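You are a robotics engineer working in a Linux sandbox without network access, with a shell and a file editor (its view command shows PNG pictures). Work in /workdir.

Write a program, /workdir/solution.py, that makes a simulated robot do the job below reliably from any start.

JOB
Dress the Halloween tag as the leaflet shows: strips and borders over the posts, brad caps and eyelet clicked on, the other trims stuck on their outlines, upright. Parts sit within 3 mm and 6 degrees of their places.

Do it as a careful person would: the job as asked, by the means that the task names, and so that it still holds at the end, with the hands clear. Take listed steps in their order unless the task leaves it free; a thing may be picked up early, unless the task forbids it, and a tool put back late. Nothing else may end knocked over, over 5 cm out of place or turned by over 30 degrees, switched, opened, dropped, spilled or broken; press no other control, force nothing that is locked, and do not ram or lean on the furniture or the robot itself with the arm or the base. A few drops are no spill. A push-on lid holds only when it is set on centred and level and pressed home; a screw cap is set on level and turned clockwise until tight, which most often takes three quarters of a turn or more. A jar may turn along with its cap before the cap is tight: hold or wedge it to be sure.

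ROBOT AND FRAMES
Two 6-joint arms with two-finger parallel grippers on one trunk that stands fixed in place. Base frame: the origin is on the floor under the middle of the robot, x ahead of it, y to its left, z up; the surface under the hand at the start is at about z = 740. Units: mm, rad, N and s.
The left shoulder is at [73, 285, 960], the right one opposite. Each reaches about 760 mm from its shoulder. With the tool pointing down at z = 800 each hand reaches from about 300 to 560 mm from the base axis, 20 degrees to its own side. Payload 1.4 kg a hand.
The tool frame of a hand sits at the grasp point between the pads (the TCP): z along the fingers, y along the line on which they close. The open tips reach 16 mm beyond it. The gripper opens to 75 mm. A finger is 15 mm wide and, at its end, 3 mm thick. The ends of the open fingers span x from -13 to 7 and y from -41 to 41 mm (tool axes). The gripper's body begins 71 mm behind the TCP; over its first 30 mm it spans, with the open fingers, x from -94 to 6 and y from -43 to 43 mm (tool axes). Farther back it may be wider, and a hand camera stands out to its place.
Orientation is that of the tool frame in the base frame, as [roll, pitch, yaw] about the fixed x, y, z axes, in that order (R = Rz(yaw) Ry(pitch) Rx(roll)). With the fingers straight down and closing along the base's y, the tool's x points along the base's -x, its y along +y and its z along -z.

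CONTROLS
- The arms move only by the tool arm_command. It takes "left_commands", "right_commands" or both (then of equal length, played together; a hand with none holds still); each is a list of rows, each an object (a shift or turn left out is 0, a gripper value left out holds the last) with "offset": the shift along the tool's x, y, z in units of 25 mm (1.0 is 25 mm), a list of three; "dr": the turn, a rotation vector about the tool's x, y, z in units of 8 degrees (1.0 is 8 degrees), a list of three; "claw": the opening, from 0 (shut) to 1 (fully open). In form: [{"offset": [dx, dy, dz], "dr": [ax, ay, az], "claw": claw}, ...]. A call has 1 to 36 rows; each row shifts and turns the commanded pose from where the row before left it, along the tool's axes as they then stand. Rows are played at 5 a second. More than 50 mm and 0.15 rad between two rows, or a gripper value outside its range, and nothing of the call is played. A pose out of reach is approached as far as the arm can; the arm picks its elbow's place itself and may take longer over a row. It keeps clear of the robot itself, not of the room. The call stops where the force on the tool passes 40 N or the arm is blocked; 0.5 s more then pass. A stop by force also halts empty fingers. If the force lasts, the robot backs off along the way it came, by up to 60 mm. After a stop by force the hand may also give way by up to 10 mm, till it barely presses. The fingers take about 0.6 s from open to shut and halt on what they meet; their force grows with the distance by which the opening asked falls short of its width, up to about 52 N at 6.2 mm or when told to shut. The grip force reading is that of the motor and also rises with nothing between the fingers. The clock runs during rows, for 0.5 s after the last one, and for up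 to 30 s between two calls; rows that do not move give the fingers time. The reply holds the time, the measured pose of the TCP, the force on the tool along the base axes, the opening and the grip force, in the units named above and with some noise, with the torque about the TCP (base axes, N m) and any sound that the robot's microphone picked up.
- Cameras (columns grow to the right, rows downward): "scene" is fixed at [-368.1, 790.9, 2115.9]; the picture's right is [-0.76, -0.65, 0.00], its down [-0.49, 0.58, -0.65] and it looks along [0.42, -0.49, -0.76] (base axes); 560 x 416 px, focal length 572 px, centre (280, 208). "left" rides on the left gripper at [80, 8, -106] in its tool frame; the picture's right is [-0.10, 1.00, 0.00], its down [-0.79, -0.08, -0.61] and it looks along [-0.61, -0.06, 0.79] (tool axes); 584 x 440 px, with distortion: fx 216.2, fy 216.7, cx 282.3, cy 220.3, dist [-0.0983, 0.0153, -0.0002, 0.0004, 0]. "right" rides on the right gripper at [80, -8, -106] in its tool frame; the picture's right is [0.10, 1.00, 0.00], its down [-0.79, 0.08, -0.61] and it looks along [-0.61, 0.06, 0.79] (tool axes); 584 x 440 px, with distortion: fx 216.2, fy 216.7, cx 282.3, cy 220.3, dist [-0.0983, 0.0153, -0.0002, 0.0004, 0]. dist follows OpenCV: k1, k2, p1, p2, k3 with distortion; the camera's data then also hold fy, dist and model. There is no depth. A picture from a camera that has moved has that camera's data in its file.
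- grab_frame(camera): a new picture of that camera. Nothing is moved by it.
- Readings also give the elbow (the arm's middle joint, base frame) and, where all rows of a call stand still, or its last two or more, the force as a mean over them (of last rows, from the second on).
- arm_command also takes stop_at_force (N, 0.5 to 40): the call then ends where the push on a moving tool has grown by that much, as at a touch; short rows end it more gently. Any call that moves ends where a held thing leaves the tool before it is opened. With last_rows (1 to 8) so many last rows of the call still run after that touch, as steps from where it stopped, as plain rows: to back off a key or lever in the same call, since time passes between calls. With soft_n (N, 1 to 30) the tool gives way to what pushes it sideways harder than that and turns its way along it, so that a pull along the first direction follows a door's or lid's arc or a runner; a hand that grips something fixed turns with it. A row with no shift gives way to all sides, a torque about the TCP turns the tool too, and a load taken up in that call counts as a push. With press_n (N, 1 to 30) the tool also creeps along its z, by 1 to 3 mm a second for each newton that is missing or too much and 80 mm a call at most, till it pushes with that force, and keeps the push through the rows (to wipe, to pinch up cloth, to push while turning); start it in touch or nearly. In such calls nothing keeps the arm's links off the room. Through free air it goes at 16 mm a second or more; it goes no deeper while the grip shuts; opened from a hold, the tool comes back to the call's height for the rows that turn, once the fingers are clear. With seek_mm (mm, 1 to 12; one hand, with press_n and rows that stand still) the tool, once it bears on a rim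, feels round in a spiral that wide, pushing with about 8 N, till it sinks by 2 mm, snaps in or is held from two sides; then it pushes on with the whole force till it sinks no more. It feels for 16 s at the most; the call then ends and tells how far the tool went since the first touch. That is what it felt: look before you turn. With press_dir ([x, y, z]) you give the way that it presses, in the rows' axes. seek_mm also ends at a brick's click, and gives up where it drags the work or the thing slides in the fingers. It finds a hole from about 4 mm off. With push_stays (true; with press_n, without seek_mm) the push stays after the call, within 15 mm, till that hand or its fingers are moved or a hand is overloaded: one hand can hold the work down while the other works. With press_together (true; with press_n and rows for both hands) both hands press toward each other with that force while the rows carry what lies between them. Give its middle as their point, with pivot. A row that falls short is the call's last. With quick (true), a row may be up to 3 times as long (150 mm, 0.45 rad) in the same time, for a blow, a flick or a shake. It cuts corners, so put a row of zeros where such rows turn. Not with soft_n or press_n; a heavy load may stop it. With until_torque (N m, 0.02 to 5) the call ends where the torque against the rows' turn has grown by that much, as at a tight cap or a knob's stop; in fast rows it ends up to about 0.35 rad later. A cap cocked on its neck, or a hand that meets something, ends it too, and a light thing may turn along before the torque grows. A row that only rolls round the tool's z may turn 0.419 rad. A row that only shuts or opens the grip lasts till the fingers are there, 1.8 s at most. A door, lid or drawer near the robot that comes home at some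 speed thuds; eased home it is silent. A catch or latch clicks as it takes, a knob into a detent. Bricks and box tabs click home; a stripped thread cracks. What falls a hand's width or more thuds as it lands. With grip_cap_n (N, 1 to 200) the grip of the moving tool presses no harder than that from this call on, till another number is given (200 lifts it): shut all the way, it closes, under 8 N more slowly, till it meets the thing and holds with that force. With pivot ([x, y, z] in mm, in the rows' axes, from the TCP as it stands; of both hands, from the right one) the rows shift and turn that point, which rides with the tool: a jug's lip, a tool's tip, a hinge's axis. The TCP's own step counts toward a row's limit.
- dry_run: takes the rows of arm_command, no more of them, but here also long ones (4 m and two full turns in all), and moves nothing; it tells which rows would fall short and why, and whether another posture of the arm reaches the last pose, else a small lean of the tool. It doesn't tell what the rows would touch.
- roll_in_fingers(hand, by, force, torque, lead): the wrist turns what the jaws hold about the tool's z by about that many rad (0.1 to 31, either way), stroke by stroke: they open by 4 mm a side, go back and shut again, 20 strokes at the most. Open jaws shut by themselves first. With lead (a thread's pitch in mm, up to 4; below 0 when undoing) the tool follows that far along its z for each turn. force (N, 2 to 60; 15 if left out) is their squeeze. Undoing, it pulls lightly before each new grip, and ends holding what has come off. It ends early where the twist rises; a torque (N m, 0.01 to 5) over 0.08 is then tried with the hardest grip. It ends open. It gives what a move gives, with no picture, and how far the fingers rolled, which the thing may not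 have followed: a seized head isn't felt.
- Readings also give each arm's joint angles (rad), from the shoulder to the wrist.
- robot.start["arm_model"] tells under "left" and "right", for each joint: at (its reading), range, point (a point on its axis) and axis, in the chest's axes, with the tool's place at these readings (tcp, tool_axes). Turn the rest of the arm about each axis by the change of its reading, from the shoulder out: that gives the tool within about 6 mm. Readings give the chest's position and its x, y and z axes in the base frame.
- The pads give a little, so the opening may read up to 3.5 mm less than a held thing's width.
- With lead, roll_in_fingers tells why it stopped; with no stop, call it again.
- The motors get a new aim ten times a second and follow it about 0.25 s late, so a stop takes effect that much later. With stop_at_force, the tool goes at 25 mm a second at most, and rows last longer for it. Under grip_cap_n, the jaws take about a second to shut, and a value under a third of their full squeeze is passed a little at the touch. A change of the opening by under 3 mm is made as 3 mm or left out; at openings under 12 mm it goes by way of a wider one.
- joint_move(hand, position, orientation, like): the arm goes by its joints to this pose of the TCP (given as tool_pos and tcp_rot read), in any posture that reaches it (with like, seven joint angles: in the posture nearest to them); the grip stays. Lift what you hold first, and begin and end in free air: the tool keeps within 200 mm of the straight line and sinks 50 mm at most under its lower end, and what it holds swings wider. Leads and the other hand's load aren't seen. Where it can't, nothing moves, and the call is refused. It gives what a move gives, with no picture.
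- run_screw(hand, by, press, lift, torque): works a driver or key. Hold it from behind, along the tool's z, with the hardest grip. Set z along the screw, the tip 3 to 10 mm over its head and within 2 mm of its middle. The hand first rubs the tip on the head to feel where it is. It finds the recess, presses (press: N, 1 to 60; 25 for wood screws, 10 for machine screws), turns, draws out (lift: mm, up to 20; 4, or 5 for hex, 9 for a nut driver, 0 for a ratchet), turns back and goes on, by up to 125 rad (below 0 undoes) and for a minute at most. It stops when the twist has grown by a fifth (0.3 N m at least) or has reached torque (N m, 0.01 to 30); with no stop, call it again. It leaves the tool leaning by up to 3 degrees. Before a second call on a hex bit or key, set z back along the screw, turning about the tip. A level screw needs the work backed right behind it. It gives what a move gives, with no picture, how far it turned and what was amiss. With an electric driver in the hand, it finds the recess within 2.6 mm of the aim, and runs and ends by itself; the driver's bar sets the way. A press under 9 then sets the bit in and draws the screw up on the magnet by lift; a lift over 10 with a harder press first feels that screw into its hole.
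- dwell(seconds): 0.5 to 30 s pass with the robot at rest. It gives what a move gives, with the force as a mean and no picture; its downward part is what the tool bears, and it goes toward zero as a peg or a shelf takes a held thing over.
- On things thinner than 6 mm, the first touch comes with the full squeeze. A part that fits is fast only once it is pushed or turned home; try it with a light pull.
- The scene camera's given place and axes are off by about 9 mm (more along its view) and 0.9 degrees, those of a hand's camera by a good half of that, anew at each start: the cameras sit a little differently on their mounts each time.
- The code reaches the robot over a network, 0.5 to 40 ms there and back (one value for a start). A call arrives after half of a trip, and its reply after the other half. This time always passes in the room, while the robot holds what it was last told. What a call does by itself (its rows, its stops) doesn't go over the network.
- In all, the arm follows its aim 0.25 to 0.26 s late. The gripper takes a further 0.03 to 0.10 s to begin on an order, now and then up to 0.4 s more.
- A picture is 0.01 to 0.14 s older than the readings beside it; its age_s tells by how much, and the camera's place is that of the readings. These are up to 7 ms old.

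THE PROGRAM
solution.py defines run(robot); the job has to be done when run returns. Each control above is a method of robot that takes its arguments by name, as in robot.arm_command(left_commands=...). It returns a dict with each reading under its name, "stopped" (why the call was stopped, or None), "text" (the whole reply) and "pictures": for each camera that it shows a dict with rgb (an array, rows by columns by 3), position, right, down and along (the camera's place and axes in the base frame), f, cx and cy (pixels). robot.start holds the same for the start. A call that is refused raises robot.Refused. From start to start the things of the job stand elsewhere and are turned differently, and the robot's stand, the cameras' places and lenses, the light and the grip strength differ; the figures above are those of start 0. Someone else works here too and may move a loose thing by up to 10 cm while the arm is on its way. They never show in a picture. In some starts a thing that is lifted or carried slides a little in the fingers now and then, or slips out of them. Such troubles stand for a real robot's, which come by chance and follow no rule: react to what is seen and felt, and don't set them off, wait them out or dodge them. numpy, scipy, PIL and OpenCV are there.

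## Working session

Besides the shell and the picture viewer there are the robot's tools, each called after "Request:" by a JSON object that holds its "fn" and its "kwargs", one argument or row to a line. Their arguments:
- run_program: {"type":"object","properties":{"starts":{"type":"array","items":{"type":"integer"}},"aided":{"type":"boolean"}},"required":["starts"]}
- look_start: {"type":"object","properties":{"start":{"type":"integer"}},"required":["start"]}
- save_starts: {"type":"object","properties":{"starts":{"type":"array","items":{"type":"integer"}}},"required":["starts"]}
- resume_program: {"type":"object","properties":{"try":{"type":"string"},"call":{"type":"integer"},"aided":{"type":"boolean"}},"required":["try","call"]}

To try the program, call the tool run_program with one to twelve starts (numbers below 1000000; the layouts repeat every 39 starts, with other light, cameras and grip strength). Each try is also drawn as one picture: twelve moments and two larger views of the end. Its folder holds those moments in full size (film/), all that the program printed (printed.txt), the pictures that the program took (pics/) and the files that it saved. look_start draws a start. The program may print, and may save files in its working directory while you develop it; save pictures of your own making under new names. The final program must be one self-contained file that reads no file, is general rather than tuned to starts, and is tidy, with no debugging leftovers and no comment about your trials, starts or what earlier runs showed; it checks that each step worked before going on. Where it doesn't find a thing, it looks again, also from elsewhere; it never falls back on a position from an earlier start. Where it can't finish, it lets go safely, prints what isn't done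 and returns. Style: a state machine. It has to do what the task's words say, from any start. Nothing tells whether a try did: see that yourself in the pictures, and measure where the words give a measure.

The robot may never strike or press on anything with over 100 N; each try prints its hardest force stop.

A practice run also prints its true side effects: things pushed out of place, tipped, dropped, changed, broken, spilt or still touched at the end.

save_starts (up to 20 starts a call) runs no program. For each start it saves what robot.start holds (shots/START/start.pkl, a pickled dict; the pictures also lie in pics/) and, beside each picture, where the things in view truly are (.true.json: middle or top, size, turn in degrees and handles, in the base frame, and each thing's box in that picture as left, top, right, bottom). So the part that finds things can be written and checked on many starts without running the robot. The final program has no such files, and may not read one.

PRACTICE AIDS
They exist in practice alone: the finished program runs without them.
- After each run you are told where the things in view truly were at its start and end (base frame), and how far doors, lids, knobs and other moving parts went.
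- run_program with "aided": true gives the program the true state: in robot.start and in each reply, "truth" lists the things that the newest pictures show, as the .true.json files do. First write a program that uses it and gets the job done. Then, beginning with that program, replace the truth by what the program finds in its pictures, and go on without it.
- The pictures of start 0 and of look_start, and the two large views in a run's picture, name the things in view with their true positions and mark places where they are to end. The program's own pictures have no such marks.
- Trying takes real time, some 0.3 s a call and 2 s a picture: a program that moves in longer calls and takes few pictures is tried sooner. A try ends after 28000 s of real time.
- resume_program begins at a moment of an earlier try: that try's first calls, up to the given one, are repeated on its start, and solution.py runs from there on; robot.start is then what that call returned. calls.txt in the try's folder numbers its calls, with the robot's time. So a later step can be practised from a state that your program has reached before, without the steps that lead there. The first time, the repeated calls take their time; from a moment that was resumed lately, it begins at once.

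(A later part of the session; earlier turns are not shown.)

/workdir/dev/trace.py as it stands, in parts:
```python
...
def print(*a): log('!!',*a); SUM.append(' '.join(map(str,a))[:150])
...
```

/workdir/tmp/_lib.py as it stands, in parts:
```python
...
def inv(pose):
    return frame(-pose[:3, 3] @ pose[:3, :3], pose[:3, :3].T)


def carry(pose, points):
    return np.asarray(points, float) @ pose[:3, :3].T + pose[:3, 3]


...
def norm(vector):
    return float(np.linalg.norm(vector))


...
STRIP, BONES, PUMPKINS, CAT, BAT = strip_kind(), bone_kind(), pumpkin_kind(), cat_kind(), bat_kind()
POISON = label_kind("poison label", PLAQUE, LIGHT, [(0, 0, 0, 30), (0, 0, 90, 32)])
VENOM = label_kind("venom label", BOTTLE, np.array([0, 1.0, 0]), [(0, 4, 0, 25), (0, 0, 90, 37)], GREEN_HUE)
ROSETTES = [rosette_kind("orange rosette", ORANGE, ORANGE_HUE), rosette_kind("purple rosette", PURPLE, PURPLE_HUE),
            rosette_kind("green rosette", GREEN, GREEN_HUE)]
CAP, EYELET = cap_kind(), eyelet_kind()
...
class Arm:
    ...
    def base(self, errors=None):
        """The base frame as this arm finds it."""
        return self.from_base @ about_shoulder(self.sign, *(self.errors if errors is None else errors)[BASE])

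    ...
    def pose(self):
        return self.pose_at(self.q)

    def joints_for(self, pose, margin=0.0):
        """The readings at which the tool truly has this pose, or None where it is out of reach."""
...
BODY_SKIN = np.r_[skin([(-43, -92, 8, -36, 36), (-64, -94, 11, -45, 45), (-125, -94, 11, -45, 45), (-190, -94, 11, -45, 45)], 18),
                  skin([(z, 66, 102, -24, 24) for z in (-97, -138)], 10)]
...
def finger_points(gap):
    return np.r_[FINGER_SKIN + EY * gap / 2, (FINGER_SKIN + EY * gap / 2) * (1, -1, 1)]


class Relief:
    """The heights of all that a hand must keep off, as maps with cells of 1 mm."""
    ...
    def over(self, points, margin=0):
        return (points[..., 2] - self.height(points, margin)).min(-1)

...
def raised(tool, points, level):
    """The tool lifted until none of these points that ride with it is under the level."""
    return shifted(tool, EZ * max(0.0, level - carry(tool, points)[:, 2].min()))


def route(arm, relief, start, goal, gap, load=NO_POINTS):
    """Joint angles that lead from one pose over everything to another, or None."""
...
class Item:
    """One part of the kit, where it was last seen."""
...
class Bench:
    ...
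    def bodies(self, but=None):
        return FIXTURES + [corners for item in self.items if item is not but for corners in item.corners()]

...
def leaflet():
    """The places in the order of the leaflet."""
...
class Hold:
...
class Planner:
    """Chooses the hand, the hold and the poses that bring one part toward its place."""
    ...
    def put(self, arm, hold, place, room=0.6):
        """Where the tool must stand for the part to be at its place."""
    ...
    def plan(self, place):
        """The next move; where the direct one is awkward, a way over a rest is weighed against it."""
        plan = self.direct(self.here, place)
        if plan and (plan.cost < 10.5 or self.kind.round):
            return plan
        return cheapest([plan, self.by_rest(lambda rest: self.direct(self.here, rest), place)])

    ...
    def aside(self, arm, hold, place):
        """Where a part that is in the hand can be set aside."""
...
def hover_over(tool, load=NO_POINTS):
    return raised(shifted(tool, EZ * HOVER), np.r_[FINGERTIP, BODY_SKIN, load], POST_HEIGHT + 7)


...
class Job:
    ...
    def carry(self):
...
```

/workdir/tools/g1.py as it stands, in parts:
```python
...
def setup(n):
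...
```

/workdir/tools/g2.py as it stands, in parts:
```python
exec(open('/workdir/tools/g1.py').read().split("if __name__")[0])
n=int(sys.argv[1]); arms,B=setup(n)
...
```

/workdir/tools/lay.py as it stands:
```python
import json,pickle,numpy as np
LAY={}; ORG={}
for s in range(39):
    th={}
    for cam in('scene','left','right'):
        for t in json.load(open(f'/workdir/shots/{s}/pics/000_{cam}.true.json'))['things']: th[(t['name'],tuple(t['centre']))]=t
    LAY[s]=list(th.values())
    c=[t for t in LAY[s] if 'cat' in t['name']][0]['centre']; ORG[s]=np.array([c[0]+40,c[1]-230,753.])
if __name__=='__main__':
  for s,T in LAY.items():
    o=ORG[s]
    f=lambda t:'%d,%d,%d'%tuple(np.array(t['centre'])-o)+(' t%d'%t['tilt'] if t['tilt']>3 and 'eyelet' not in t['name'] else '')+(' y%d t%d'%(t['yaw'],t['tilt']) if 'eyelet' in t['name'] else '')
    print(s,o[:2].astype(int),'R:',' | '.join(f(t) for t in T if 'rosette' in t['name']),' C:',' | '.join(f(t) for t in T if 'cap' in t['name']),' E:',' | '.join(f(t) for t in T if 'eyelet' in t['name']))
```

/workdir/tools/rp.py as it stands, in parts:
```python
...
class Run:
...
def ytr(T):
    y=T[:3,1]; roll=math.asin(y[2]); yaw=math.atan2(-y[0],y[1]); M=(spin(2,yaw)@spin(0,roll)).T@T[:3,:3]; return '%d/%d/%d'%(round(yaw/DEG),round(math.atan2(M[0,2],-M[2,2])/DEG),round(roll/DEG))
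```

```bash
cd /workdir && grep -n "no way" -B14 runs/031_start2/trace.txt | head -70 | cut -c1-260
```

```text
566-     fit brad cap 0.78/0.74/14 moved [-0.2 -0.2  0.4] -> [ 75.  -50.5  10. ] lean 2.8 yaw -30.3
567-     hold False [ 5.6 -0.1 20. ] anchors [ 75.2 -50.3   9.6] gap 14.9 TRUE-est [-4.2  2.4  1.4] yaw 60 tilt 175
568-   look #665 l tag=0.86/210 d[ 0.5  1.4 -0.1] tool [ 69.8 -50.5  28.2] -31/19/1
569-     fit brad cap 0.86/0.82/12 moved [ 0.3 -0.2  0.5] -> [ 71.7 -49.9   7.8] lean 1.4 yaw -30.4
570-     fit brad cap 0.92/0.93/12 moved [ 0.1 -0.4  0.6] -> [ 71.4 -50.    8. ] lean 3.5 yaw -30.4
571-     hold False [ 5.6 -0.1 20. ] anchors [ 71.3 -49.7   7.3] gap 14.9 TRUE-est [-3.4  1.8  1.7] yaw 60 tilt 174
572-[665 t808 r1421 c38] CLICK 
573-!! Setback in click: the brad cap does not click
574-[668 t816 r1451 c38] RECOVER 
575-   look #670 l tag=0.85/209 d[0.3 1.  0.9] tool [ 69.  -50.1  25.5] -31/19/1
576-     fit brad cap 0.55/0.63/6 moved [ 1.6 -0.5  2.7] -> [ 71.7 -50.8   7.6] lean 2.2 yaw -30.4
577-     fit brad cap 0.73/0.73/8 moved [ 0.8 -1.3  2.9] -> [ 71.  -51.6   7.7] lean 3.3 yaw -30.6
578-     hold False [ 5.6 -0.1 20. ] anchors [ 70.1 -50.3   4.8] gap 14.9 TRUE-est [-4.1  2.5  5.2] yaw 60 tilt 175
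579-[670 t817 r1454 c39] CARRY 
580:!! Setback in carry: the left hand has no way there
581-[670 t817 r1454 c39] RECOVER 
582-   look #672 l tag=0.80/199 d[-1.   0.9 -1.1] tool [ 68.1 -50.3  24.8] -31/19/1
583-     fit brad cap 0.67/0.70/8 moved [ 1.5 -0.8  2.8] -> [ 70.7 -51.3   6.9] lean 3.3 yaw -30.5
584-     fit brad cap 0.67/0.71/8 moved [ 1.4 -0.9  2.9] -> [ 70.6 -51.4   7. ] lean 1.6 yaw -30.6
585-     hold False [ 5.6 -0.1 20. ] anchors [ 69.2 -50.5   4.1] gap 14.9 TRUE-est [-4.2  2.7  4.9] yaw 60 tilt 175
586-[672 t818 r1458 c39] CARRY 
587:!! Setback in carry: the left hand has no way there
588-[672 t818 r1458 c39] RECOVER 
589-   look #674 l tag=0.83/210 d[-0.1  0.3 -0. ] tool [ 67.8 -50.2  24.9] -31/19/1
590-     fit brad cap 0.75/0.76/9 moved [ 1.2 -1.2  2.9] -> [ 70.  -51.6   7.1] lean 0.4 yaw -30.1
591-     fit brad cap 0.75/0.76/9 moved [ 1.  -0.9  3.1] -> [ 69.8 -51.3   7.4] lean 1.6 yaw -30.7
592-     hold False [ 5.6 -0.1 20. ] anchors [ 68.8 -50.4   4.2] gap 14.9 TRUE-est [-3.9  2.6  4.8] yaw 60 tilt 175
593-[674 t820 r1462 c39] CARRY 
594:!! Setback in carry: the left hand has no way there
595-[674 t820 r1462 c39] RECOVER 
596-   look #676 l tag=0.83/212 d[-0.1  0.3 -0. ] tool [ 67.8 -50.3  25. ] -31/19/1
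597-     fit brad cap 0.75/0.75/9 moved [ 1.  -0.8  2.9] -> [ 69.8 -51.3   7.1] lean 1.9 yaw -30.4
598-     fit brad cap 0.69/0.73/9 moved [ 0.5 -0.7  3.3] -> [ 69.4 -51.2   7.6] lean 2.3 yaw -30.7
599-     hold False [ 5.6 -0.1 20. ] anchors [ 68.9 -50.5   4.3] gap 14.9 TRUE-est [-3.9  2.7  4.7] yaw 60 tilt 175
600-[676 t821 r1465 c40] CARRY 
601:!! Setback in carry: the left hand has no way there
602-[676 t821 r1465 c40] RECOVER 
603-   look #678 l tag=0.86/198 d[ 1.1 -0.5  0.9] tool [ 72.2 -53.3  32.7] -31/20/1
604-     fit brad cap 0.69/0.68/11 moved [ 1.1 -0.2  2.7] -> [ 74.9 -53.9  14.7] lean 5.0 yaw -31.0
605-     fit brad cap 0.80/0.83/12 moved [0.4 0.2 3.3] -> [ 74.1 -53.5  15.3] lean 3.9 yaw -30.7
606-     hold False [ 5.6 -0.1 20. ] anchors [ 73.7 -53.7  12. ] gap 14.9 TRUE-est [-4.7  1.9  4. ] yaw 60 tilt 174
607-[678 t822 r1469 c40] CARRY 
608:!! Setback in carry: the left hand has no way there
609-[678 t822 r1469 c40] RECOVER 
610-   look #680 l tag=0.88/200 d[ 0.4  0.  -0.1] tool [ 73.9 -54.3  35.4] -31/20/1
611-     fit brad cap 0.94/0.92/15 moved [ 1.4 -0.7  2.9] -> [ 76.9 -55.5  17.6] lean 6.5 yaw -30.1
612-     hold True [ 3.2  0.1 17.8] anchors [ 76.9 -55.5  17.6] gap 14.9 TRUE-est [-5.2  2.6  1.4] yaw 60 tilt 174
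613-[680 t824 r1472 c41] CARRY 
614:!! Setback in carry: the left hand has no way there
615-[680 t824 r1472 c41] RECOVER 
616-   look #682 l tag=0.90/189 d[ 1.  -0.3  0.7] tool [ 76.7 -55.9  41.4] -31/21/1
617-     fit brad cap 0.88/0.89/14 moved [-0.9 -0.1  0.4] -> [ 79.1 -57.4  24. ] lean 9.3 yaw -29.1
618-     fit brad cap 0.88/0.87/14 moved [-1.3  0.3  1. ] -> [ 78.6 -57.   24.7] lean 9.6 yaw -30.1
619-     hold False [ 3.2  0.1 17.8] anchors [ 80.  -57.3  23.6] gap 14.9 TRUE-est [-5.2  3.3  1.4] yaw 60 tilt 173
620-[682 t825 r1475 c41] CARRY 
621:!! Setback in carry: the left hand has no way there
622-[682 t825 r1475 c41] RECOVER 
623-   look #684 l tag=None tool [ 70.  -53.6  28. ] -31/19/1
624-     fit brad cap 0.86/0.85/12 moved [-0.3  0.5  0.1] -> [ 72.5 -54.2  10.3] lean 9.2 yaw -31.0
625-     fit brad cap 0.73/0.75/11 moved [-0.9  0.7  0.5] -> [ 71.9 -53.9  10.6] lean 8.1 yaw -30.2
626-     hold False [ 3.2  0.1 17.8] anchors [ 72.8 -54.6  10.1] gap 14.9 TRUE-est [-1.2  0.8  6.9] yaw 60 tilt 174
627-[684 t827 r1479 c42] CARRY 
628:!! Setback in carry: the left hand has no way there
629-[684 t827 r1479 c42] RECOVER 
630-   look #686 l tag=0.83/221 d[-1.   1.3 -1. ] tool [ 67.7 -51.3  22.6] -31/18/2
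631-     fit brad cap 0.73/0.76/8 moved [-0.4 -0.7  0.2] -> [ 69.8 -52.7   4.8] lean 7.1 yaw -30.2
632-     fit brad cap 0.50/0.55/7 moved [-0.6 -0.4  0.6] -> [ 69.6 -52.5   5.3] lean 5.0 yaw -30.2
633-     hold False [ 3.2  0.1 17.8] anchors [ 70.2 -52.1   4.7] gap 14.9 TRUE-est [-4.7  3.3  2.3] yaw 60 tilt 175
634-[686 t828 r1483 c42] CARRY 
635:!! Setback in carry: the left hand has no way there
```

```bash
cd /workdir && cat dev/x2.py; grep -n "dry" runs/031_*/trace.txt | cut -c1-330 | awk -F: '{c[$1]++; if(c[$1]<=2) print}'; grep -n "^\[" runs/031_start2/trace.txt | sed -n '1,400p' | awk 'NR>=60 && NR<=135' | cut -c1-170
```

```text
ORIGIN=np.array([390,-15,753]); D6=np.array([1,1,1,57.3,57.3,57.3])
def grasp(yaw,tilt,gx,gy,tipz,roll=0):
    R=tool_turn(yaw*DEG,tilt*DEG,roll*DEG); return frame(np.array([gx,gy,tipz+tipdrop(R)])-R@(0,0,TIP)*(1,1,0),R)
def pick(arm,kind,pose,G,width,name,force=15):
    print('==',kind.name); z=pose[2,3]
    move(arm,shifted(pose@G,EZ*22),claw=width+14,shake=True,via=50)
    v=look(arm,'over '+name); f=v.fit(kind.shape,pose,spread((4,4,.5),(.5,.5,3)),7); print('  part %.2f'%f.score,untwist(f.pose)*D6); pose=flat(*f.pose[:2,3],z,0 if kind.round else yaw_of(f.pose))
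    sink(arm,pose@G,2.5); steer(arm,pose@G,1.2,.6)
    v=look(arm,'at '+name); f=v.fit(kind.shape,pose,spread((2,2,.5),(.5,.5,2)),4)
    before=arm.pose; claw(arm,0,5,grip_cap_n=force)
    held=inv(arm.pose)@f.pose; held[1,3]=inv(G)[1,3]
    move(arm,shifted(arm.pose,EZ*25)); return inhand(arm,kind,held,name,spread((1.5,1.5,.7),2))[0]
def inhand(arm,kind,held,name,cov):
    v=look(arm,'held '+name); f=v.fit(kind.shape,v.pose@inv(arm.mount())@held,cov,5); new=arm.mount()@inv(v.pose)@f.pose
    print('  held %.2f'%f.score,untwist(inv(held)@new)*D6); LOG[-1]['part']=f.pose; return new,f
def bring(arm,kind,held,target,name,above):
    move(arm,shifted(target,EZ*(above+9))@inv(held),shake=True,via=50); held,f=inhand(arm,kind,held,name,spread(.4,.5))
    pts=carry(held,at_height(kind.outline[::max(1,len(kind.outline)//4)],0)); hover=shifted(target,EZ*above)
    sink(arm,hover@inv(held)); steer(arm,hover@inv(held),.9,1.2,6,pts); look(arm,'hover '+name)
    steer(arm,hover@inv(held),.7,1.2,8,pts); return held
def finish(arm,kind,target,width,name):
    claw(arm,width+7); move(arm,shifted(arm.pose,EZ*35)); v=look(arm,'after '+name); f=v.fit(kind.shape,target,spread((2,2,.5),(1,1,2)),5); print('  final %.2f'%f.score,untwist(inv(target)@f.pose)*D6); truth(arm,name)
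def do(arm,kind,home,target,yaw,tilt,grip,tipz,posts,name,z=3,yaw2=0):
    held=pick(arm,kind,flat(*home,z),grasp(yaw,tilt,*grip[:2],tipz),grip[3],name); target=target@flat(0,0,0,yaw2*DEG)
    held=bring(arm,kind,held,target,name,(POST_HEIGHT-target[2,3]+2) if posts else 2.5)
    sink(arm,shifted(target,EZ*(2 if posts else -1))@inv(held),1.0); print('  down',untwist(inv(target)@arm.pose@held)*D6,sound(arm))
    look(arm,'down '+name,learn=False)
    if not posts:
        q=push(arm,[2,4,4]); push(arm,[8,8],q); push(arm,[4,1,1],q)
    finish(arm,kind,target,grip[3],name)
def cap(arm,home,z,post,yaw,tilt,yaw2,how):
    name='cap'; held=pick(arm,CAP,flat(*home,z),grasp(yaw,tilt,0,0,2.5),16,name,30)
    up=held[:3,2]; target=flat(*post,6,(yaw2-yaw)*DEG); held=bring(arm,CAP,held,target,name,7.5)
    sink(arm,shifted(target,EZ*1)@inv(held),1.0); print('  down',untwist(inv(target)@arm.pose@held)*D6,sound(arm)); look(arm,'down cap',learn=False)
    if how==0:
        q=arm.q.copy()
        for F in (4,8,12,16,20,25,30):
            push(arm,[F,F],q)
        look(arm,'pressed cap',learn=False); push(arm,[15,5,0],q)
    else:
        d=(arm.pose[:3,:3].T@-EZ).tolist()
        arm.note(arm.robot.arm_command(**{arm.side+'_commands':[{}]*3},press_n=25,seek_mm=4,press_dir=d)); print('  seek',untwist(inv(target)@arm.pose@held)*D6,arm.reply['stopped'],sound(arm),arm.reply[arm.side+'_force']); look(arm,'pressed cap',learn=False); arm.aim=arm.q.copy()
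    finish(arm,CAP,target,16,name)
def pull(arm,top=14):
    q=arm.q.copy(); z0=arm.pose[2,3]; T,ax,pt=links(arm.sign,q); Jv=np.cross(ax,carry(T,(0,0,10))-pt); out=[]
    for F in range(2,top+1,2):
        arm.play([q+Jv@(EZ*F)/STIFFNESS]*2); out.append((F,round(arm.pose[2,3]-z0,1),arm.reply[arm.side+'_force'][2],*sound(arm)))
        if arm.pose[2,3]-z0>7: break
    print('  pull',[tuple(map(str,o)) for o in out]); return arm.pose[2,3]-z0>7
def shove(arm,d,top=12):
    q=arm.q.copy(); p0=arm.pose[:3,3]; T,ax,pt=links(arm.sign,q); Jv=np.cross(ax,carry(T,(0,0,10))-pt); out=[]
    a=arm.pose
    for k in range(1,top):
        arm.play([arm.joints_for(shifted(a,np.array(d)*k*1.5))]*2); out.append('%.1f/%.1f%s'%((arm.pose[:3,3]-p0)@d,np.dot(arm.reply[arm.side+'_force'],d),sound(arm) or ''))
        if (arm.pose[:3,3]-p0)@d>10: break
    print('  shove',out)
384:[460 t524 r970 c22] CARRY 
389:[463 t530 r981 c23] SEAT goal [-100.     0.     6.4] 90/-8/-3 open 36
400:[477 t544 r1014 c23] RELEASE 
401:[481 t550 r1021 c23] CHECK 
405:[482 t550 r1023 c23] CHOOSE 
406:[482 t550 r1023 c23] APPROACH brad cap left at [-101.7 -142.4   14. ] -45/22/0 gap 30 cost 3.6 to CLICK [76. 50.  6.]
409:[485 t558 r1031 c23] GRIP 
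418:[493 t567 r1045 c23] CARRY 
423:[496 t572 r1053 c24] SEAT goal [76. 50.  6.] -15/25/0 open 23
432:[509 t584 r1075 c24] CLICK 
434:[510 t587 r1083 c24] RELEASE 
435:[514 t593 r1090 c24] CHOOSE bra(-198,-17,179) ora(-38,-183,0) gre(-26,-251,0) bra(-207,70,0) eye(-40,-367,91) pur(26,-283,0) bra(155,-372,0)
436:[514 t593 r1091 c25] APPROACH brad cap left at [-202.1  -23.5    6.8] -120/-33/0 gap 30 cost 21.2 to NONE [-153.9  -67.8    2.8]
440:[517 t600 r1100 c25] CHOOSE ora(-38,-183,0) gre(-26,-251,0) bra(-207,70,0) eye(-40,-367,91) pur(26,-283,0) bra(155,-372,0)
441:[517 t600 r1100 c25] SEARCH 
443:[521 t609 r1109 c25] CHOOSE ora(-38,-183,0) gre(-26,-251,0) bra(-207,70,0) eye(-40,-367,91) pur(26,-283,0) bra(155,-372,0) bra(-197,-17,179)
444:[521 t609 r1110 c26] APPROACH brad cap right at [-202.   -24.2    3.9] 60/48/0 gap 26 cost 21.5 to NONE [-146.1  -72.2    2.8]
448:[526 t622 r1123 c27] CHOOSE ora(-38,-183,0) gre(-26,-251,0) bra(-208,73,0) eye(-40,-367,91) pur(26,-283,0) bra(155,-372,0)
449:[526 t622 r1123 c27] SEARCH 
451:[529 t628 r1130 c27] CHOOSE ora(-38,-183,0) gre(-26,-251,0) bra(-208,73,0) eye(-40,-367,91) pur(26,-283,0) bra(155,-372,0) bra(-197,-19,0)
452:[529 t628 r1130 c27] APPROACH brad cap left at [-199.3  -17.4    6.9] -45/28/0 gap 26 cost 5.9 to CLICK [ 76. -50.   6.]
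455:[534 t639 r1143 c29] APPROACH brad cap right at [-203.4  -23.8    3.9] 60/48/0 gap 30 cost 20.8 to NONE [-146.1  -72.2    2.8]
459:[539 t652 r1158 c29] CHOOSE ora(-38,-183,0) gre(-26,-251,0) bra(-207,71,0) eye(-40,-367,91) pur(26,-283,0) bra(155,-372,0)
460:[539 t652 r1158 c29] SEARCH 
462:[542 t660 r1167 c30] CHOOSE ora(-38,-183,0) gre(-26,-251,0) bra(-207,71,0) eye(-40,-367,91) pur(26,-283,0) bra(155,-372,0) bra(-199,-17,179)
463:[542 t660 r1168 c31] APPROACH brad cap right at [-203.1  -24.8    3.9] 60/48/0 gap 30 cost 20.9 to NONE [-146.1  -72.2    2.8]
467:[545 t667 r1177 c32] CHOOSE ora(-38,-183,0) gre(-26,-251,0) bra(-207,71,0) eye(-40,-367,91) pur(26,-283,0) bra(155,-372,0)
468:[545 t667 r1177 c32] SEARCH 
470:[548 t674 r1186 c32] CHOOSE ora(-38,-183,0) gre(-26,-251,0) bra(-207,71,0) eye(-40,-367,91) pur(26,-283,0) bra(155,-372,0) bra(-198,-18,179)
471:[548 t674 r1187 c33] APPROACH brad cap right at [-202.6  -24.9    5.7] 60/48/0 gap 30 cost 21.3 to NONE [-146.1  -72.2    2.8]
475:[551 t681 r1196 c34] CHOOSE ora(-38,-183,0) gre(-26,-251,0) bra(-207,71,0) eye(-40,-367,91) pur(26,-283,0) bra(155,-372,0)
476:[551 t681 r1196 c34] SEARCH 
478:[554 t688 r1204 c34] CHOOSE ora(-38,-183,0) gre(-26,-251,0) bra(-207,71,0) eye(-40,-367,91) pur(26,-283,0) bra(155,-372,0) bra(-198,-17,179)
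479:[554 t688 r1205 c35] APPROACH brad cap right at [-202.4  -24.5    5.7] 60/48/0 gap 30 cost 21.2 to NONE [-146.1  -72.2    2.8]
483:[557 t695 r1214 c36] CHOOSE ora(-38,-183,0) gre(-26,-251,0) bra(-207,71,0) eye(-40,-367,91) pur(26,-283,0) bra(155,-372,0)
484:[557 t695 r1214 c36] SEARCH 
486:[560 t702 r1222 c36] CHOOSE ora(-38,-183,0) gre(-26,-251,0) bra(-207,71,0) eye(-40,-367,91) pur(26,-283,0) bra(155,-372,0) bra(-197,-17,0)
487:[560 t702 r1222 c36] APPROACH brad cap left at [-199.4  -15.5    6.9] -45/28/0 gap 26 cost 5.9 to CLICK [ 76. -50.   6.]
490:[565 t712 r1233 c37] GRIP 
499:[578 t726 r1251 c37] CARRY 
503:[581 t733 r1262 c37] SEAT goal [ 76. -50.   6.] -30/28/0 open 23
572:[665 t808 r1421 c38] CLICK 
574:[668 t816 r1451 c38] RECOVER 
579:[670 t817 r1454 c39] CARRY 
581:[670 t817 r1454 c39] RECOVER 
586:[672 t818 r1458 c39] CARRY 
588:[672 t818 r1458 c39] RECOVER 
593:[674 t820 r1462 c39] CARRY 
595:[674 t820 r1462 c39] RECOVER 
600:[676 t821 r1465 c40] CARRY 
602:[676 t821 r1465 c40] RECOVER 
607:[678 t822 r1469 c40] CARRY 
609:[678 t822 r1469 c40] RECOVER 
613:[680 t824 r1472 c41] CARRY 
615:[680 t824 r1472 c41] RECOVER 
620:[682 t825 r1475 c41] CARRY 
622:[682 t825 r1475 c41] RECOVER 
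627:[684 t827 r1479 c42] CARRY 
629:[684 t827 r1479 c42] RECOVER 
634:[686 t828 r1483 c42] CARRY 
636:[686 t828 r1483 c42] RECOVER 
641:[688 t830 r1489 c43] CARRY 
643:[688 t830 r1489 c43] RECOVER 
648:[690 t831 r1493 c43] CARRY 
650:[690 t831 r1493 c43] RECOVER 
655:[692 t832 r1496 c44] CARRY 
657:[692 t832 r1496 c44] RECOVER 
662:[694 t834 r1499 c44] CARRY 
664:[694 t834 r1499 c44] RECOVER 
668:[696 t835 r1503 c45] CARRY 
670:[696 t835 r1503 c45] RECOVER 
675:[698 t837 r1506 c45] CARRY 
677:[698 t837 r1506 c45] RECOVER 
682:[700 t838 r1510 c46] CARRY 
684:[700 t838 r1510 c46] RECOVER 
689:[702 t840 r1513 c46] CARRY 
```

```bash
cd /workdir && cat tools/g1.py; cat tools/lib.py; cd tools; python lay.py
```

```text
exec(open('/workdir/tools/lib.py').read()); from lay import LAY,ORG
class Rb:
    def __init__(s,n): s.start=pickle.load(open(f'/workdir/shots/{n}/start.pkl','rb'))
def setup(n):
    rb=Rb(0); arms=[Arm(rb,'right'),Arm(rb,'left')]
    for a in arms: a.from_base=inv(frame(ORG[n])); a.parked=True
    B=Bench(); B.items=[Item(k,flat(x,y,3)) for k,x,y in STANDS]; G=B.ground()
    ros=sorted([t for t in LAY[n] if 'ros' in t['name']],key=lambda t:-t['centre'][1])
    for t in LAY[n]:
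        c=np.array(t['centre'])-ORG[n]; lean=t['tilt']
        if 'ros' in t['name']:
            k=ROSETTES[[r is t for r in ros].index(True)]; st=min(((20,-170),(20,-230),(20,-290)),key=lambda s:norm(c[:2]-s)); d=c[:2]-st
            h=(0 if d[0]>0 else math.pi) if abs(d[0])>abs(d[1]) else math.pi/2*np.sign(d[1]); mid=6.5
        elif 'cap' in t['name']: k=CAP; h=math.pi; mid=6
        elif 'eye' in t['name']: k=EYELET; h=t['yaw']*DEG; mid=11
        else: continue
        R=tipped(lean,h); pose=frame(c-R@EZ*mid,R); pose[2,3]-=G.over(carry(pose,k.filling)); B.items.append(Item(k,pose))
    return arms,B
def ytr(T):
    y=T[:3,1]; roll=math.asin(y[2]); yaw=math.atan2(-y[0],y[1]); M=(spin(2,yaw)@spin(0,roll)).T@T[:3,:3]; return '%d/%d/%d'%(round(yaw/DEG),round(math.atan2(M[0,2],-M[2,2])/DEG),round(roll/DEG))
if __name__=='__main__':
  V=len(sys.argv)>2
  for n in eval(sys.argv[1]):
    arms,B=setup(n); out=[]; t0=time.time(); slow=0
    for place in leaflet():
        for k in range(4):
            t1=time.time(); plan=None
            for it in sorted(B.loose(place.kind),key=lambda i:norm(i.middle-place.pose[:3,3])):
                P=Planner(arms,B,it); plan=P.plan(place)
                if plan: break
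            slow=max(slow,time.time()-t1)
            if not plan: out.append('FAIL:'+place.kind.name); break
            put=P.put(plan.arm,plan.hold,plan.place); end=put.tool@plan.hold.pose
            txt='%s %s c%.1f %s>%s'%(place.kind.name[:4],plan.arm.side[0],plan.cost,ytr(plan.pick.tool),ytr(put.tool))
            if V: print(txt,'gaps',plan.pick.gap-plan.hold.width,put.gap-plan.hold.width,'costs %.1f %.1f %.1f'%(plan.hold.cost,plan.pick.cost,put.cost),'mid in tool',carry(plan.hold.pose,EZ*np.mean(place.kind.wall)),'end',end[:3,3],'lean %.0f'%(lean_of(end)/DEG),'t %.1f'%(time.time()-t1))
            it.pose=plan.place.pose
            if plan.place is place:
                it.placed=True
                if plan.cost>9: out.append(txt)
                break
            out.append('via(%d,%d,%d) '%(*it.pose[:2,3],lean_of(it.pose)/DEG)+txt)
    print(n,ORG[n][:2],'t %.0f/%.1f'%(time.time()-t0,slow),' | '.join(out),flush=True)
import sys,glob,pickle,time
sys.path.insert(0,'/workdir/tools')
src=''.join(open(f).read() for f in sorted(glob.glob('/workdir/src/*.py')))
open('/workdir/tmp/_lib.py','w').write(src)
exec(compile(src,'/workdir/tmp/_lib.py','exec'))
np.set_printoptions(precision=2,suppress=True,linewidth=200)
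def save(f,im): cv2.imwrite(f,np.clip(im,0,255).astype(np.uint8)[...,::-1] if im.ndim==3 else np.clip(im,0,255).astype(np.uint8))
def draw(view,items,s=3,crop=None,reach=1.5):
    im=cv2.resize(np.clip(view.rgb,0,255).astype(np.uint8),None,fx=s,fy=s,interpolation=cv2.INTER_CUBIC); allp=[]
    for shape,pose in items:
        rows=view.probes(shape,pose)
        if not len(rows): continue
        off,_,con,us=view.measure(rows,pose,reach); px=view.project(carry(pose,rows[:,:3])); allp.append(px)
        for p,o,c,u in zip(px,off,con,us):
            col=(0,255,0) if abs(o)<.8 and c>shape.contrast*.7 else (255,0,0) if u else (0,128,255)
            cv2.circle(im,tuple(int(round(v)) for v in ((p+.5)*s-.5)*4),4,col,-1,cv2.LINE_AA,2)
    if crop is not None:
        if len(crop)==2:
            c=np.concatenate(allp).mean(0) if allp else (292,150); x0=int(np.clip(c[0]-crop[0]/2,0,584-crop[0])); y0=int(np.clip(c[1]-crop[1]/2,0,440-crop[1])); crop=(x0,y0,x0+crop[0],y0+crop[1])
        im=im[crop[1]*s:crop[3]*s,crop[0]*s:crop[2]*s].copy()
    return im
def sheet(f,ims,cols):
    h=max(i.shape[0] for i in ims); w=max(i.shape[1] for i in ims); rows=-(-len(ims)//cols); M=np.zeros((rows*h,cols*w,3),np.uint8)
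    for k,i in enumerate(ims): M[k//cols*h:k//cols*h+i.shape[0],k%cols*w:k%cols*w+i.shape[1]]=np.clip(i,0,255)
    save(f,M)
def label(im,t):
    im=np.ascontiguousarray(im); cv2.putText(im,str(t),(3,13),0,.45,(0,0,0),3); cv2.putText(im,str(t),(3,13),0,.45,(0,255,255),1); return im
def given(d):
    U,_,V=np.linalg.svd(np.array([d['right'],d['down'],d['along']]).T); return frame(d['position'],U@V)
def mkview(d):
    v=View(dict(rgb=d['rgb'],f=d['focal'][0],fy=d['focal'][1],cx=d['centre'][0]+.5,cy=d['centre'][1]+.5,dist=d['dist'])); v.pose=d['pose'].copy(); return v
gam=lambda im,g=.6:255*(np.clip(im,0,255)/255.)**g
big=lambda im,s:cv2.resize(np.asarray(im,np.float32),None,fx=s,fy=s,interpolation=cv2.INTER_CUBIC)
def planeview(v,origin,a,b,ra,rb,s,step=10,g=.6,marks=True):
    """columns along a (range ra), rows along b (range rb, increasing upward)"""
    A=np.arange(ra[0],ra[1],1/s); B=np.arange(rb[1],rb[0],-1/s)
    P=np.asarray(origin,float)+A[None,:,None]*np.asarray(a,float)+B[:,None,None]*np.asarray(b,float)
    m=np.ascontiguousarray(gam(v.sample(v.project(P)),g).astype(np.uint8))
    if marks: gridon(m,ra,rb,s,step)
    return m
def gridon(m,ra,rb,s,step=10):
    for x in range(-(-ra[0]//step)*step,ra[1],step):
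        c=int(round((x-ra[0])*s)); cv2.putText(m,str(x),(c-8,10),0,.35,(0,255,255),1)
        for y in range(-(-rb[0]//step)*step,rb[1],step):
            r=int(round((rb[1]-y)*s)); cv2.drawMarker(m,(c,r),(0,255,255),0,3); cv2.putText(m,str(y),(1,r+4),0,.35,(0,255,255),1)
    return m
0 [390 -15] R: -7,-181,2 | -38,-297,2 | 5,-269,2  C: -106,-207,1 | -103,-149,1 | -57,-159,1 | -77,-399,-7  E: -134,-299,4 y-168 t92
1 [490 -15] R: -29,-199,2 | 20,-230,10 | -21,-278,2  C: -92,-287,1 | -87,-232,1 | -138,-128,1 | -203,-299,-7  E: -151,-28,4 y-45 t92
2 [490  85] R: -38,-183,2 | 26,-283,10 | -26,-251,2  C: -208,70,-7 | -101,-143,1 | -199,-18,-7 t180 | 155,-371,-7  E: -30,-367,-4 y-87 t92
3 [540 135] R: -20,-200,2 | 39,-231,4 t21 | -23,-279,2  C: -39,-394,-7 | -168,-221,1 | -120,-427,-7 | -195,-307,-7  E: -170,-103,4 y-3 t92
4 [540 -15] R: -18,-186,2 | 20,-230,10 | 20,-290,10  C: -91,-180,1 | -90,-232,1 | -174,-307,1 | -105,-355,-7 t180  E: -131,-396,-4 y147 t92
5 [490  85] R: 20,-170,10 | 20,-230,10 | -28,-296,2  C: -97,-363,-7 | -129,84,1 | -167,-149,1 | -201,-197,-7  E: -112,-170,4 y-112 t92
6 [440  35] R: -24,-181,2 | 20,-230,10 | 20,-290,10  C: -60,-446,-7 | 66,-385,-7 | -101,-373,-7 | -208,-191,-7  E: -148,-397,-4 y169 t92
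7 [490 -15] R: 29,-144,2 | -38,-269,2 | 36,-246,4 t22  C: 132,-278,1 | -45,-163,1 | 70,-353,-7 t180 | 138,-352,-7  E: -155,-55,4 y52 t92
8 [490  35] R: 38,-151,2 | 20,-230,10 | -30,-286,2  C: -22,-393,-7 | -177,-140,1 | -204,-234,-7 | 20,-357,-7  E: -107,-280,4 y-180 t92
9 [540 -15] R: -27,-130,2 | -37,-259,2 | 20,-290,10  C: -112,-140,1 | -210,111,-7 | -203,-194,-7 | -175,-376,-7  E: -164,-3,4 y-90 t92
10 [440 -65] R: 4,-188,4 t20 | 36,-271,4 t19 | -40,-270,2  C: 97,-371,-7 | -205,-214,-7 t180 | -96,-255,1 | -191,48,-7  E: -89,-186,4 y-13 t92
11 [440 -15] R: -33,-172,2 | 20,-230,10 | 20,-290,10  C: -159,64,1 | -162,125,1 | -167,-106,1 | -126,-257,1  E: -211,-65,-4 y156 t92
12 [540  85] R: 39,-191,2 | -36,-246,2 | -15,-285,2  C: -204,-123,-7 | 219,-238,-7 | -212,-268,-7 | -26,-327,1  E: -209,-208,-4 y154 t92
13 [490  85] R: 2,-228,5 t33 | -37,-261,2 | 20,-290,10  C: -171,14,1 | -68,-400,-7 | -163,-370,-7 | -167,-182,1  E: -203,-271,-4 y-138 t92
14 [490  35] R: 2,-146,2 | -4,-300,2 | -26,-237,2  C: -210,-44,-7 | 94,-351,-7 t180 | 58,-233,1 | -120,-371,-7  E: -140,107,4 y120 t92
15 [390  35] R: -16,-213,2 | 25,-270,4 t20 | -27,-271,2  C: -94,-225,1 | 23,-325,1 | -162,27,1 | -150,-138,1  E: -192,-141,-4 y-168 t92
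16 [540 -65] R: 20,-170,10 | 20,-230,10 | 1,-281,4 t21  C: -200,73,-7 t180 | -204,-74,-7 | -42,-194,1 | 124,-137,1  E: -106,-138,4 y106 t92
17 [390  85] R: -1,-193,2 | -33,-270,2 | 20,-290,10  C: 54,-401,-7 | -131,-267,1 | -212,-171,-7 | -108,-391,-7  E: -92,-189,4 y-166 t92
18 [390  85] R: -36,-187,2 | 20,-230,10 | 40,-299,4 t20  C: -26,-371,-7 | -147,-81,1 | -173,-140,1 | -141,-5,1  E: -126,-391,-4 y-108 t92
19 [390 -15] R: -7,-148,2 | 2,-236,5 t34 | 20,-290,10  C: -173,66,1 | -173,-175,1 | -72,-313,1 | -136,-101,1  E: 138,-281,4 y162 t92
20 [540 135] R: -23,-213,2 | -37,-293,2 | 19,-247,5 t35  C: -164,109,1 | -102,-315,1 | -168,-216,1 | -81,-241,1  E: -183,-124,2 y155 t120
21 [440 -65] R: -17,-186,2 | 31,-256,2 | -33,-300,2  C: -101,-414,-7 | -170,-390,-7 | -140,-149,1 | 119,-384,-7  E: 140,-280,4 y8 t98
22 [440 -15] R: 19,-133,2 | 20,-230,10 | 20,-290,10  C: -81,-360,-7 | -57,-188,1 | -189,-252,-4 t35 | -144,4,1  E: 98,-364,-4 y-87 t92
23 [440  35] R: -40,-140,2 | -1,-231,2 | -12,-280,2  C: -210,-46,-7 | -208,98,-7 | 239,-249,-7 | 97,-329,1  E: -5,-366,-4 y134 t92
24 [490  35] R: -2,-140,2 | 20,-230,10 | -29,-275,2  C: 142,-137,1 | -207,85,-7 | 193,-271,-7 | -184,-375,-7  E: -211,25,-4 y107 t92
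25 [540 -15] R: -26,-196,2 | 20,-230,10 | -20,-290,2  C: -138,-127,1 | -204,-56,-7 | 126,-107,1 | 133,-289,1  E: -103,-262,4 y58 t92
26 [440 -15] R: -17,-127,2 | 20,-230,10 | 20,-290,10  C: -92,-326,1 | -49,-263,1 | -169,-289,1 | -150,-102,1  E: -99,-387,-4 y148 t92
27 [440 -15] R: 12,-193,2 | 36,-249,4 t19 | -36,-276,2  C: -209,173,-7 | -79,-274,1 | 62,-306,1 | -206,38,-7  E: 169,-260,-4 y2 t92
28 [440 -15] R: -29,-142,2 | 20,-230,10 | -31,-299,2  C: -178,66,1 | 46,-325,1 | -144,-107,1 | -166,-388,-7  E: 103,-359,-4 y-132 t92
29 [490 -15] R: -37,-168,2 | -21,-239,2 | 2,-286,5 t33  C: -33,-325,1 | -67,-281,1 | -209,108,-7 | -154,-86,1  E: -136,90,4 y-2 t92
30 [490  35] R: -28,-164,2 | -39,-237,2 | -3,-287,2  C: -80,-209,1 | 59,-282,1 | -154,70,1 | -189,-258,-7  E: -188,-324,1 y149 t113
31 [490  35] R: -32,-125,2 | -13,-238,2 | 20,-290,10  C: -155,26,1 | 50,-355,-7 t180 | 46,-374,-7 | -105,-327,1  E: -211,-142,-4 y-101 t92
32 [390 -15] R: -7,-147,2 | -30,-264,2 | 20,-290,10  C: 220,-298,-7 | 172,-273,-7 | 9,-418,-7 | -120,-232,1  E: -72,-375,-4 y131 t92
33 [390 -15] R: 16,-126,2 | 4,-253,2 | 20,-290,10  C: 126,-114,1 | 102,-378,-7 | -152,-70,1 | -108,-362,-7  E: -169,-352,-4 y-180 t92
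34 [440  35] R: 17,-123,5 t30 | -32,-277,2 | -18,-231,2  C: -124,92,1 | -129,-402,-7 | -108,-164,1 | 90,-349,-7  E: 165,-287,-4 y6 t92
35 [490  35] R: 3,-149,2 | -27,-250,2 | 23,-263,2  C: -199,-178,-7 t180 | 31,-326,1 | -74,-141,1 | -149,44,1  E: -211,-105,-4 y110 t92
36 [440 135] R: 8,-133,2 | 20,-230,10 | -33,-253,2  C: -181,-354,-7 t180 | -103,-262,1 | -207,50,-7 | -98,-213,1  E: 58,-144,4 y-45 t92
37 [490 -15] R: -39,-197,2 | 39,-236,5 t31 | 20,-290,10  C: -208,-11,-7 | -74,-411,-7 | -210,-63,-7 | 211,-311,-7  E: -52,-155,4 y130 t92
38 [440  85] R: -36,-184,2 | 20,-230,10 | -10,-285,2  C: -194,-142,-7 | -150,-170,1 | 140,-296,1 | -153,-254,1  E: -163,21,4 y-33 t92
```

```bash
cd /workdir/tools && cat > r1.py <<'E'
exec(open('/workdir/tools/g1.py').read().split("if __name__")[0])
from rp import Run
import rp
R=Run('031_start2'); d=R.N[682]
KINDS={k.name:k for k in (STRIP,BONES,PUMPKINS,CAT,BAT,POISON,VENOM,*ROSETTES,CAP,EYELET)}
arms,B=setup(2); B.items=[Item(KINDS[k],p.copy(),placed=pl) for k,p,pl in d['items']]
arm=arms[1]; arm.q=arm.joints_for(d['tool']); print(arm.q)
item=min(B.items,key=lambda i:norm(i.middle-d['tool'][:3,3])+100*i.placed); hold=Hold(inv(d['tool'])@item.pose,16)
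place=leaflet()[5]
P=Planner(arms,B,item); plan=P.aside(arm,hold,place); put=P.put(arm,hold,plan.place,-.3); print(plan.place.pose[:3,3],put.tool[:3,3],ytr(put.tool))
load=carry(hold.pose,CAP.corners); relief=Relief(B.bodies(but=item),arm.base()); goal=hover_over(put.tool,load)
print(route(arm,relief,arm.pose,goal,15,load) is not None)
points = np.r_[finger_points(15)[::3], BODY_SKIN, load]; level=relief.highest+12; print(level)
for p in (arm.pose,goal):
    u=raised(p,points,level); print(u[:3,3],arm.joints_for(u),relief.over(carry(u,points),5))
E
python r1.py
```

```text
[ 0.5   1.32  0.45  1.    1.58 -0.05]
[ 20. 100.  -5.] [ 19.7  101.1   13.89] -15/15/-2
False
30.0
[ 76.66 -55.95  49.42] None 18.514511317807127
[ 19.7  101.1   48.59] [ 0.23  0.81  1.4   0.66  1.52 -0.02] 35.0
```

```bash
cd /workdir && for s in 0 5 6; do echo == $s; grep -n "APPROACH cat" -A400 runs/031_start$s/trace.txt | grep -E "^[0-9]+.\[|SLOW|fault|!!" | cut -d- -f2- | cut -c1-150 | head -44; done
```

```text
== 0
40.  230.   19.3] -90/0/0 gap 68 cost 5.4 to GLUE [33.  0.  0.]
[308 t382 r657 c14] GRIP 
[319 t395 r677 c14] CARRY 
[322 t402 r687 c14] LAY goal [33.  0.  0.] -90/0/0 open 57
[333 t413 r712 c14] RELEASE 
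[337 t418 r807 c14] CHECK 
     fault cat picture 0.43 TRUE-est [-0.2 -0.5 -0.6] yaw -90 tilt 0
[338 t418 r813 c14] CHOOSE 
[338 t418 r813 c14] APPROACH bat left at [-124.   230.    20.6] -90/8/0 gap 26 cost 3.1 to GLUE [ 48.7 -10.    5. ]
[341 t426 r957 c15] GRIP 
[357 t443 r1353 c15] CARRY 
[360 t450 r1510 c15] LAY goal [ 48.7 -10.    5. ] -90/7/0 open 19
[366 t458 r1623 c16] RELEASE 
[370 t463 r1630 c16] CHECK 
     fault bat 0.38 TRUE-est [-0.2 -0.5 -0.5] yaw -90 tilt 0
[371 t463 r1632 c16] CHOOSE 
[371 t463 r1632 c16] APPROACH poison label right at [  95.  -190.    19.9] 90/0/0 gap 44 cost 3.3 to GLUE [-20.   20.5   0. ]
[376 t476 r1645 c16] GRIP 
[392 t493 r1667 c17] CARRY 
!! Setback in carry: the poison label sits badly in the fingers
[392 t493 r1667 c17] RECOVER 
[394 t494 r1670 c17] CARRY 
[397 t497 r1674 c17] LAY goal [  95.  -190.     3.3] 90/1/-2 open 37
[399 t500 r1678 c17] RELEASE 
[404 t506 r1689 c17] CHOOSE ora(-7,-181,0) eye(-123,-296,92) pur(-38,-298,0) gre(5,-269,0)
[404 t506 r1689 c17] APPROACH poison label right at [  95.  -190.    20.2] 90/0/0 gap 44 cost 3.7 to GLUE [-20.   20.5   0. ]
[407 t508 r1693 c18] GRIP 
[426 t529 r1718 c18] CARRY 
!! Setback in carry: the poison label sits badly in the fingers
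[426 t529 r1718 c18] RECOVER 
[428 t530 r1722 c18] CARRY 
[431 t535 r1729 c18] LAY goal [  20.  -100.    -4.7] 45/1/-2 open 37
[433 t538 r1735 c18] RELEASE 
[438 t544 r1746 c18] CHOOSE ora(-6,-180,0) eye(-123,-296,92) pur(-38,-298,0) gre(5,-269,0)
[438 t544 r1746 c18] APPROACH poison label right at [  20.  -100.    12.2] 45/0/0 gap 44 cost 3.5 to GLUE [-20.   20.5   0. ]
[441 t547 r1751 c19] GRIP 
[456 t564 r1772 c19] CARRY 
[459 t569 r1779 c19] LAY goal [-20.   20.5   0. ] 90/2/0 open 37
[484 t592 r1834 c19] RELEASE 
[488 t598 r1957 c19] CHECK 
     fault poison label 0.43 TRUE-est [-0.7 -0.2 -0.4] yaw -90 tilt 0
[489 t598 r1961 c20] CHOOSE 
[489 t598 r1961 c20] APPROACH venom label right at [  95.  -266.    19.9] 90/0/0 gap 39 cost 2.7 to GLUE [-20.  -20.5   0. ]
[492 t602 r2069 c20] GRIP 
== 5
40.  230.   19.3] 90/0/0 gap 68 cost 5.7 to GLUE [33.  0.  0.]
[344 t435 r727 c14] GRIP 
[359 t452 r747 c14] CARRY 
[362 t457 r755 c14] LAY goal [33.  0.  0.] 90/1/0 open 57
[377 t473 r780 c14] RELEASE 
[381 t479 r881 c15] CHECK 
     fault cat picture 0.69 TRUE-est [-0.5 -0.5 -0.6] yaw -90 tilt 0
     fault cat picture 0.71 TRUE-est [-0.7 -0.7 -0.5] yaw -90 tilt 0
[385 t485 r1018 c15] CHOOSE 
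[385 t485 r1018 c15] APPROACH bat left at [-123.5  230.    21.2] 0/16/0 gap 49 cost 3.5 to GLUE [ 48.7 -10.    5. ]
[388 t490 r1135 c15] GRIP 
[403 t506 r1559 c16] CARRY 
[406 t512 r1700 c16] LAY goal [ 48.7 -10.    5. ] 0/20/0 open 42
[449 t554 r2056 c17] RELEASE 
== 6
40.  229.   20.2] -90/8/0 gap 68 cost 5.7 to GLUE [33.  0.  0.]
[341 t420 r689 c14] GRIP 
[352 t433 r706 c15] CARRY 
[355 t438 r715 c15] LAY goal [33.  0.  0.] -90/8/0 open 57
[363 t447 r733 c15] RELEASE 
[367 t452 r848 c15] CHECK 
     fault cat picture 0.45 TRUE-est [-0.1 -0.8 -0.7] yaw -90 tilt 0
[368 t452 r854 c15] CHOOSE 
[368 t452 r854 c15] APPROACH bat left at [-123.5  230.    21.2] 0/16/0 gap 49 cost 3.5 to GLUE [ 48.7 -10.    5. ]
[371 t458 r976 c15] GRIP 
[380 t468 r1221 c16] CARRY 
[383 t474 r1379 c16] LAY goal [ 48.7 -10.    5. ] 0/20/0 open 42
[389 t481 r1495 c16] RELEASE 
[393 t487 r1603 c16] CHECK 
     fault bat 0.26 TRUE-est [-0.3 -0.2 -0.6] yaw -90 tilt 0
[394 t487 r1610 c16] CHOOSE 
[394 t487 r1610 c16] APPROACH poison label right at [  95.  -189.5   21.2] 90/16/0 gap 44 cost 4.3 to GLUE [-20.   20.5   0. ]
[399 t498 r1881 c17] GRIP 
[406 t507 r2073 c17] CARRY 
```

```bash
cd /workdir && grep -B12 -A14 "not closed" runs/032_start117/trace.txt | cut -c1-200; grep -B9 "not closed" runs/032_start273/trace.txt | cut -c1-200; grep -h "!!" runs/031_*/trace.txt | sort | uniq -c | sort -rn
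```

```text
   look #31 r tag=0.91/590 d[-0.5 -0.5 -0.4] tool [-20.7 -30.1  54.5] 0/15/0
   look #34 r tag=0.92/512 d[ 0.3  0.8 -1.5] tool [-39.3  -9.4  53.3] 35/-9/-15
[34 t44 r64 c5] CHOOSE bra(-102,-149,0) bra(-56,-159,0) ora(-6,-181,0) bra(-105,-206,0) eye(-122,-297,91) pur(-37,-297,0) gre(5,-268,0)
[34 t44 r64 c5] APPROACH poison label right at [  95.  -190.    19.9] 0/0/0 gap 46 cost 2.8 to GLUE [-20.   20.5   0. ]
   look #37 r tag=0.93/287 d[-1.1  2.  -0.2] tool [  93.3 -188.8   42.2] 0/0/0
     confirm True poison label [  94.8 -190.1    3. ] lean 0 yaw 0 TRUE-est [0.2 0.1 0.5] yaw -90 tilt 0
[37 t48 r68 c5] GRIP 
     steer 0: [1.6 0.7] -> [1.6 0.7]
     steer 1: [0.7 0.9] -> [0.6 0.2]
   look #41 r tag=0.93/211 d[-0.3  0.6 -0.1] tool [  94.7 -190.    19.8] 0/0/0
     fit poison label 1.00/1.00/79 moved [ 0.3  0.1 -0. ] -> [  95.1 -190.1    3. ] lean 0.6 yaw -0.2
     steer 0: [0.6 0.1] -> [0.6 0.1]
!! Setback in grip: the fingers have not closed on the poison label
[42 t54 r74 c5] RECOVER 
[44 t56 r77 c5] CHOOSE bra(-102,-149,0) bra(-56,-159,0) ora(-7,-180,0) bra(-105,-206,0) eye(-122,-297,91) pur(-37,-297,0) gre(4,-268,0)
[44 t56 r77 c5] APPROACH poison label right at [  94.9 -190.1   19.9] 90/0/0 gap 44 cost 3.0 to GLUE [-20.   20.5   0. ]
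   look #47 r tag=None tool [  94.3 -191.4   40.7] 90/0/0
     confirm True poison label [  95.7 -190.4    3. ] lean 0 yaw 0 TRUE-est [-0.7  0.3 -0.5] yaw -90 tilt 0
[47 t62 r83 c5] GRIP 
     steer 0: [1.9 1.7] -> [1.9 1.7]
     steer 3: [0.7 0.9] -> [0.6 0.3]
   look #53 r tag=None tool [  95.3 -190.9   20.4] 90/0/0
     fit poison label 1.00/1.00/79 moved [ 0.2 -0.6 -0. ] -> [  95.9 -191.     3. ] lean 0.6 yaw 0.1
     steer 0: [0.7 0.5] -> [0.7 0.5]
   look #57 r tag=None tool [  95.3 -191.7   40.3] 90/0/1
     fit poison label 1.00/1.00/72 moved [-0.3  0.4  0.1] -> [  94.9 -191.5   23. ] lean 2.5 yaw -0.0
     hold True [-0.4  0.3 17.2] anchors [ 110.5 -191.5   22.4   94.9 -175.8   22.7] gap 29.6 TRUE-est [-1.   1.4  0.5] yaw -90 tilt 3
[34 t44 r55 c4] APPROACH poison label right at [  95.  -190.    19.9] 0/0/0 gap 46 cost 2.8 to GLUE [-20.   20.5   0. ]
   look #37 r tag=0.91/340 d[-1.2  2.5 -0.6] tool [  93.9 -188.4   39.8] 0/-1/0
     confirm True poison label [  94.9 -190.1    3. ] lean 0 yaw 0 TRUE-est [0.1 0.1 0.5] yaw -90 tilt 0
[37 t47 r60 c5] GRIP 
     steer 0: [1.2 0.7] -> [1.2 0.7]
     steer 0: [0.3 0.3] -> [0.3 0.3]
   look #40 r tag=0.93/267 d[0.5 0.7 0.7] tool [  94.8 -190.1   19.2] 0/-1/0
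     fit poison label 1.00/1.00/79 moved [ 0.2 -0.2  0. ] -> [  95.  -190.4    3. ] lean 1.1 yaw -0.1
     steer 0: [0.5 0.7] -> [0.5 0.7]
!! Setback in grip: the fingers have not closed on the poison label
     57 !! Setback in carry: the left hand has no way there
     29 !! The brad cap is not where it was.
      3 !! Setback in seat: the pumpkin border does not go over its posts
      3 !! DEV skip brad cap
      2 !! The pumpkin border is not where it was.
      2 !! The cat picture is not right; taking it again.
      2 !! Setback in grip: the fingers have not closed on the poison label
      2 !! Setback in grip: the fingers have not closed on the brad cap
      2 !! Setback in click: the brad cap does not click
      2 !! Setback in carry: the poison label sits badly in the fingers
      1 !! Setback in seat: the bone border does not go over its posts
      1 !! Setback in grip: stopped in row 1 (left hand): the held thing left the tool; the commanded pose is now the measured one
      1 !! Setback in carry: the cat picture sits badly in the fingers
      1 !! Not done: the brad cap is not clicked on.
      1 !! No pumpkin border is in sight; looking again.
      1 !! No pumpkin border is in reach; looking again.
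      1 !! No brad cap is in reach; looking again.
      1 !! DEV skip pumpkin border
```

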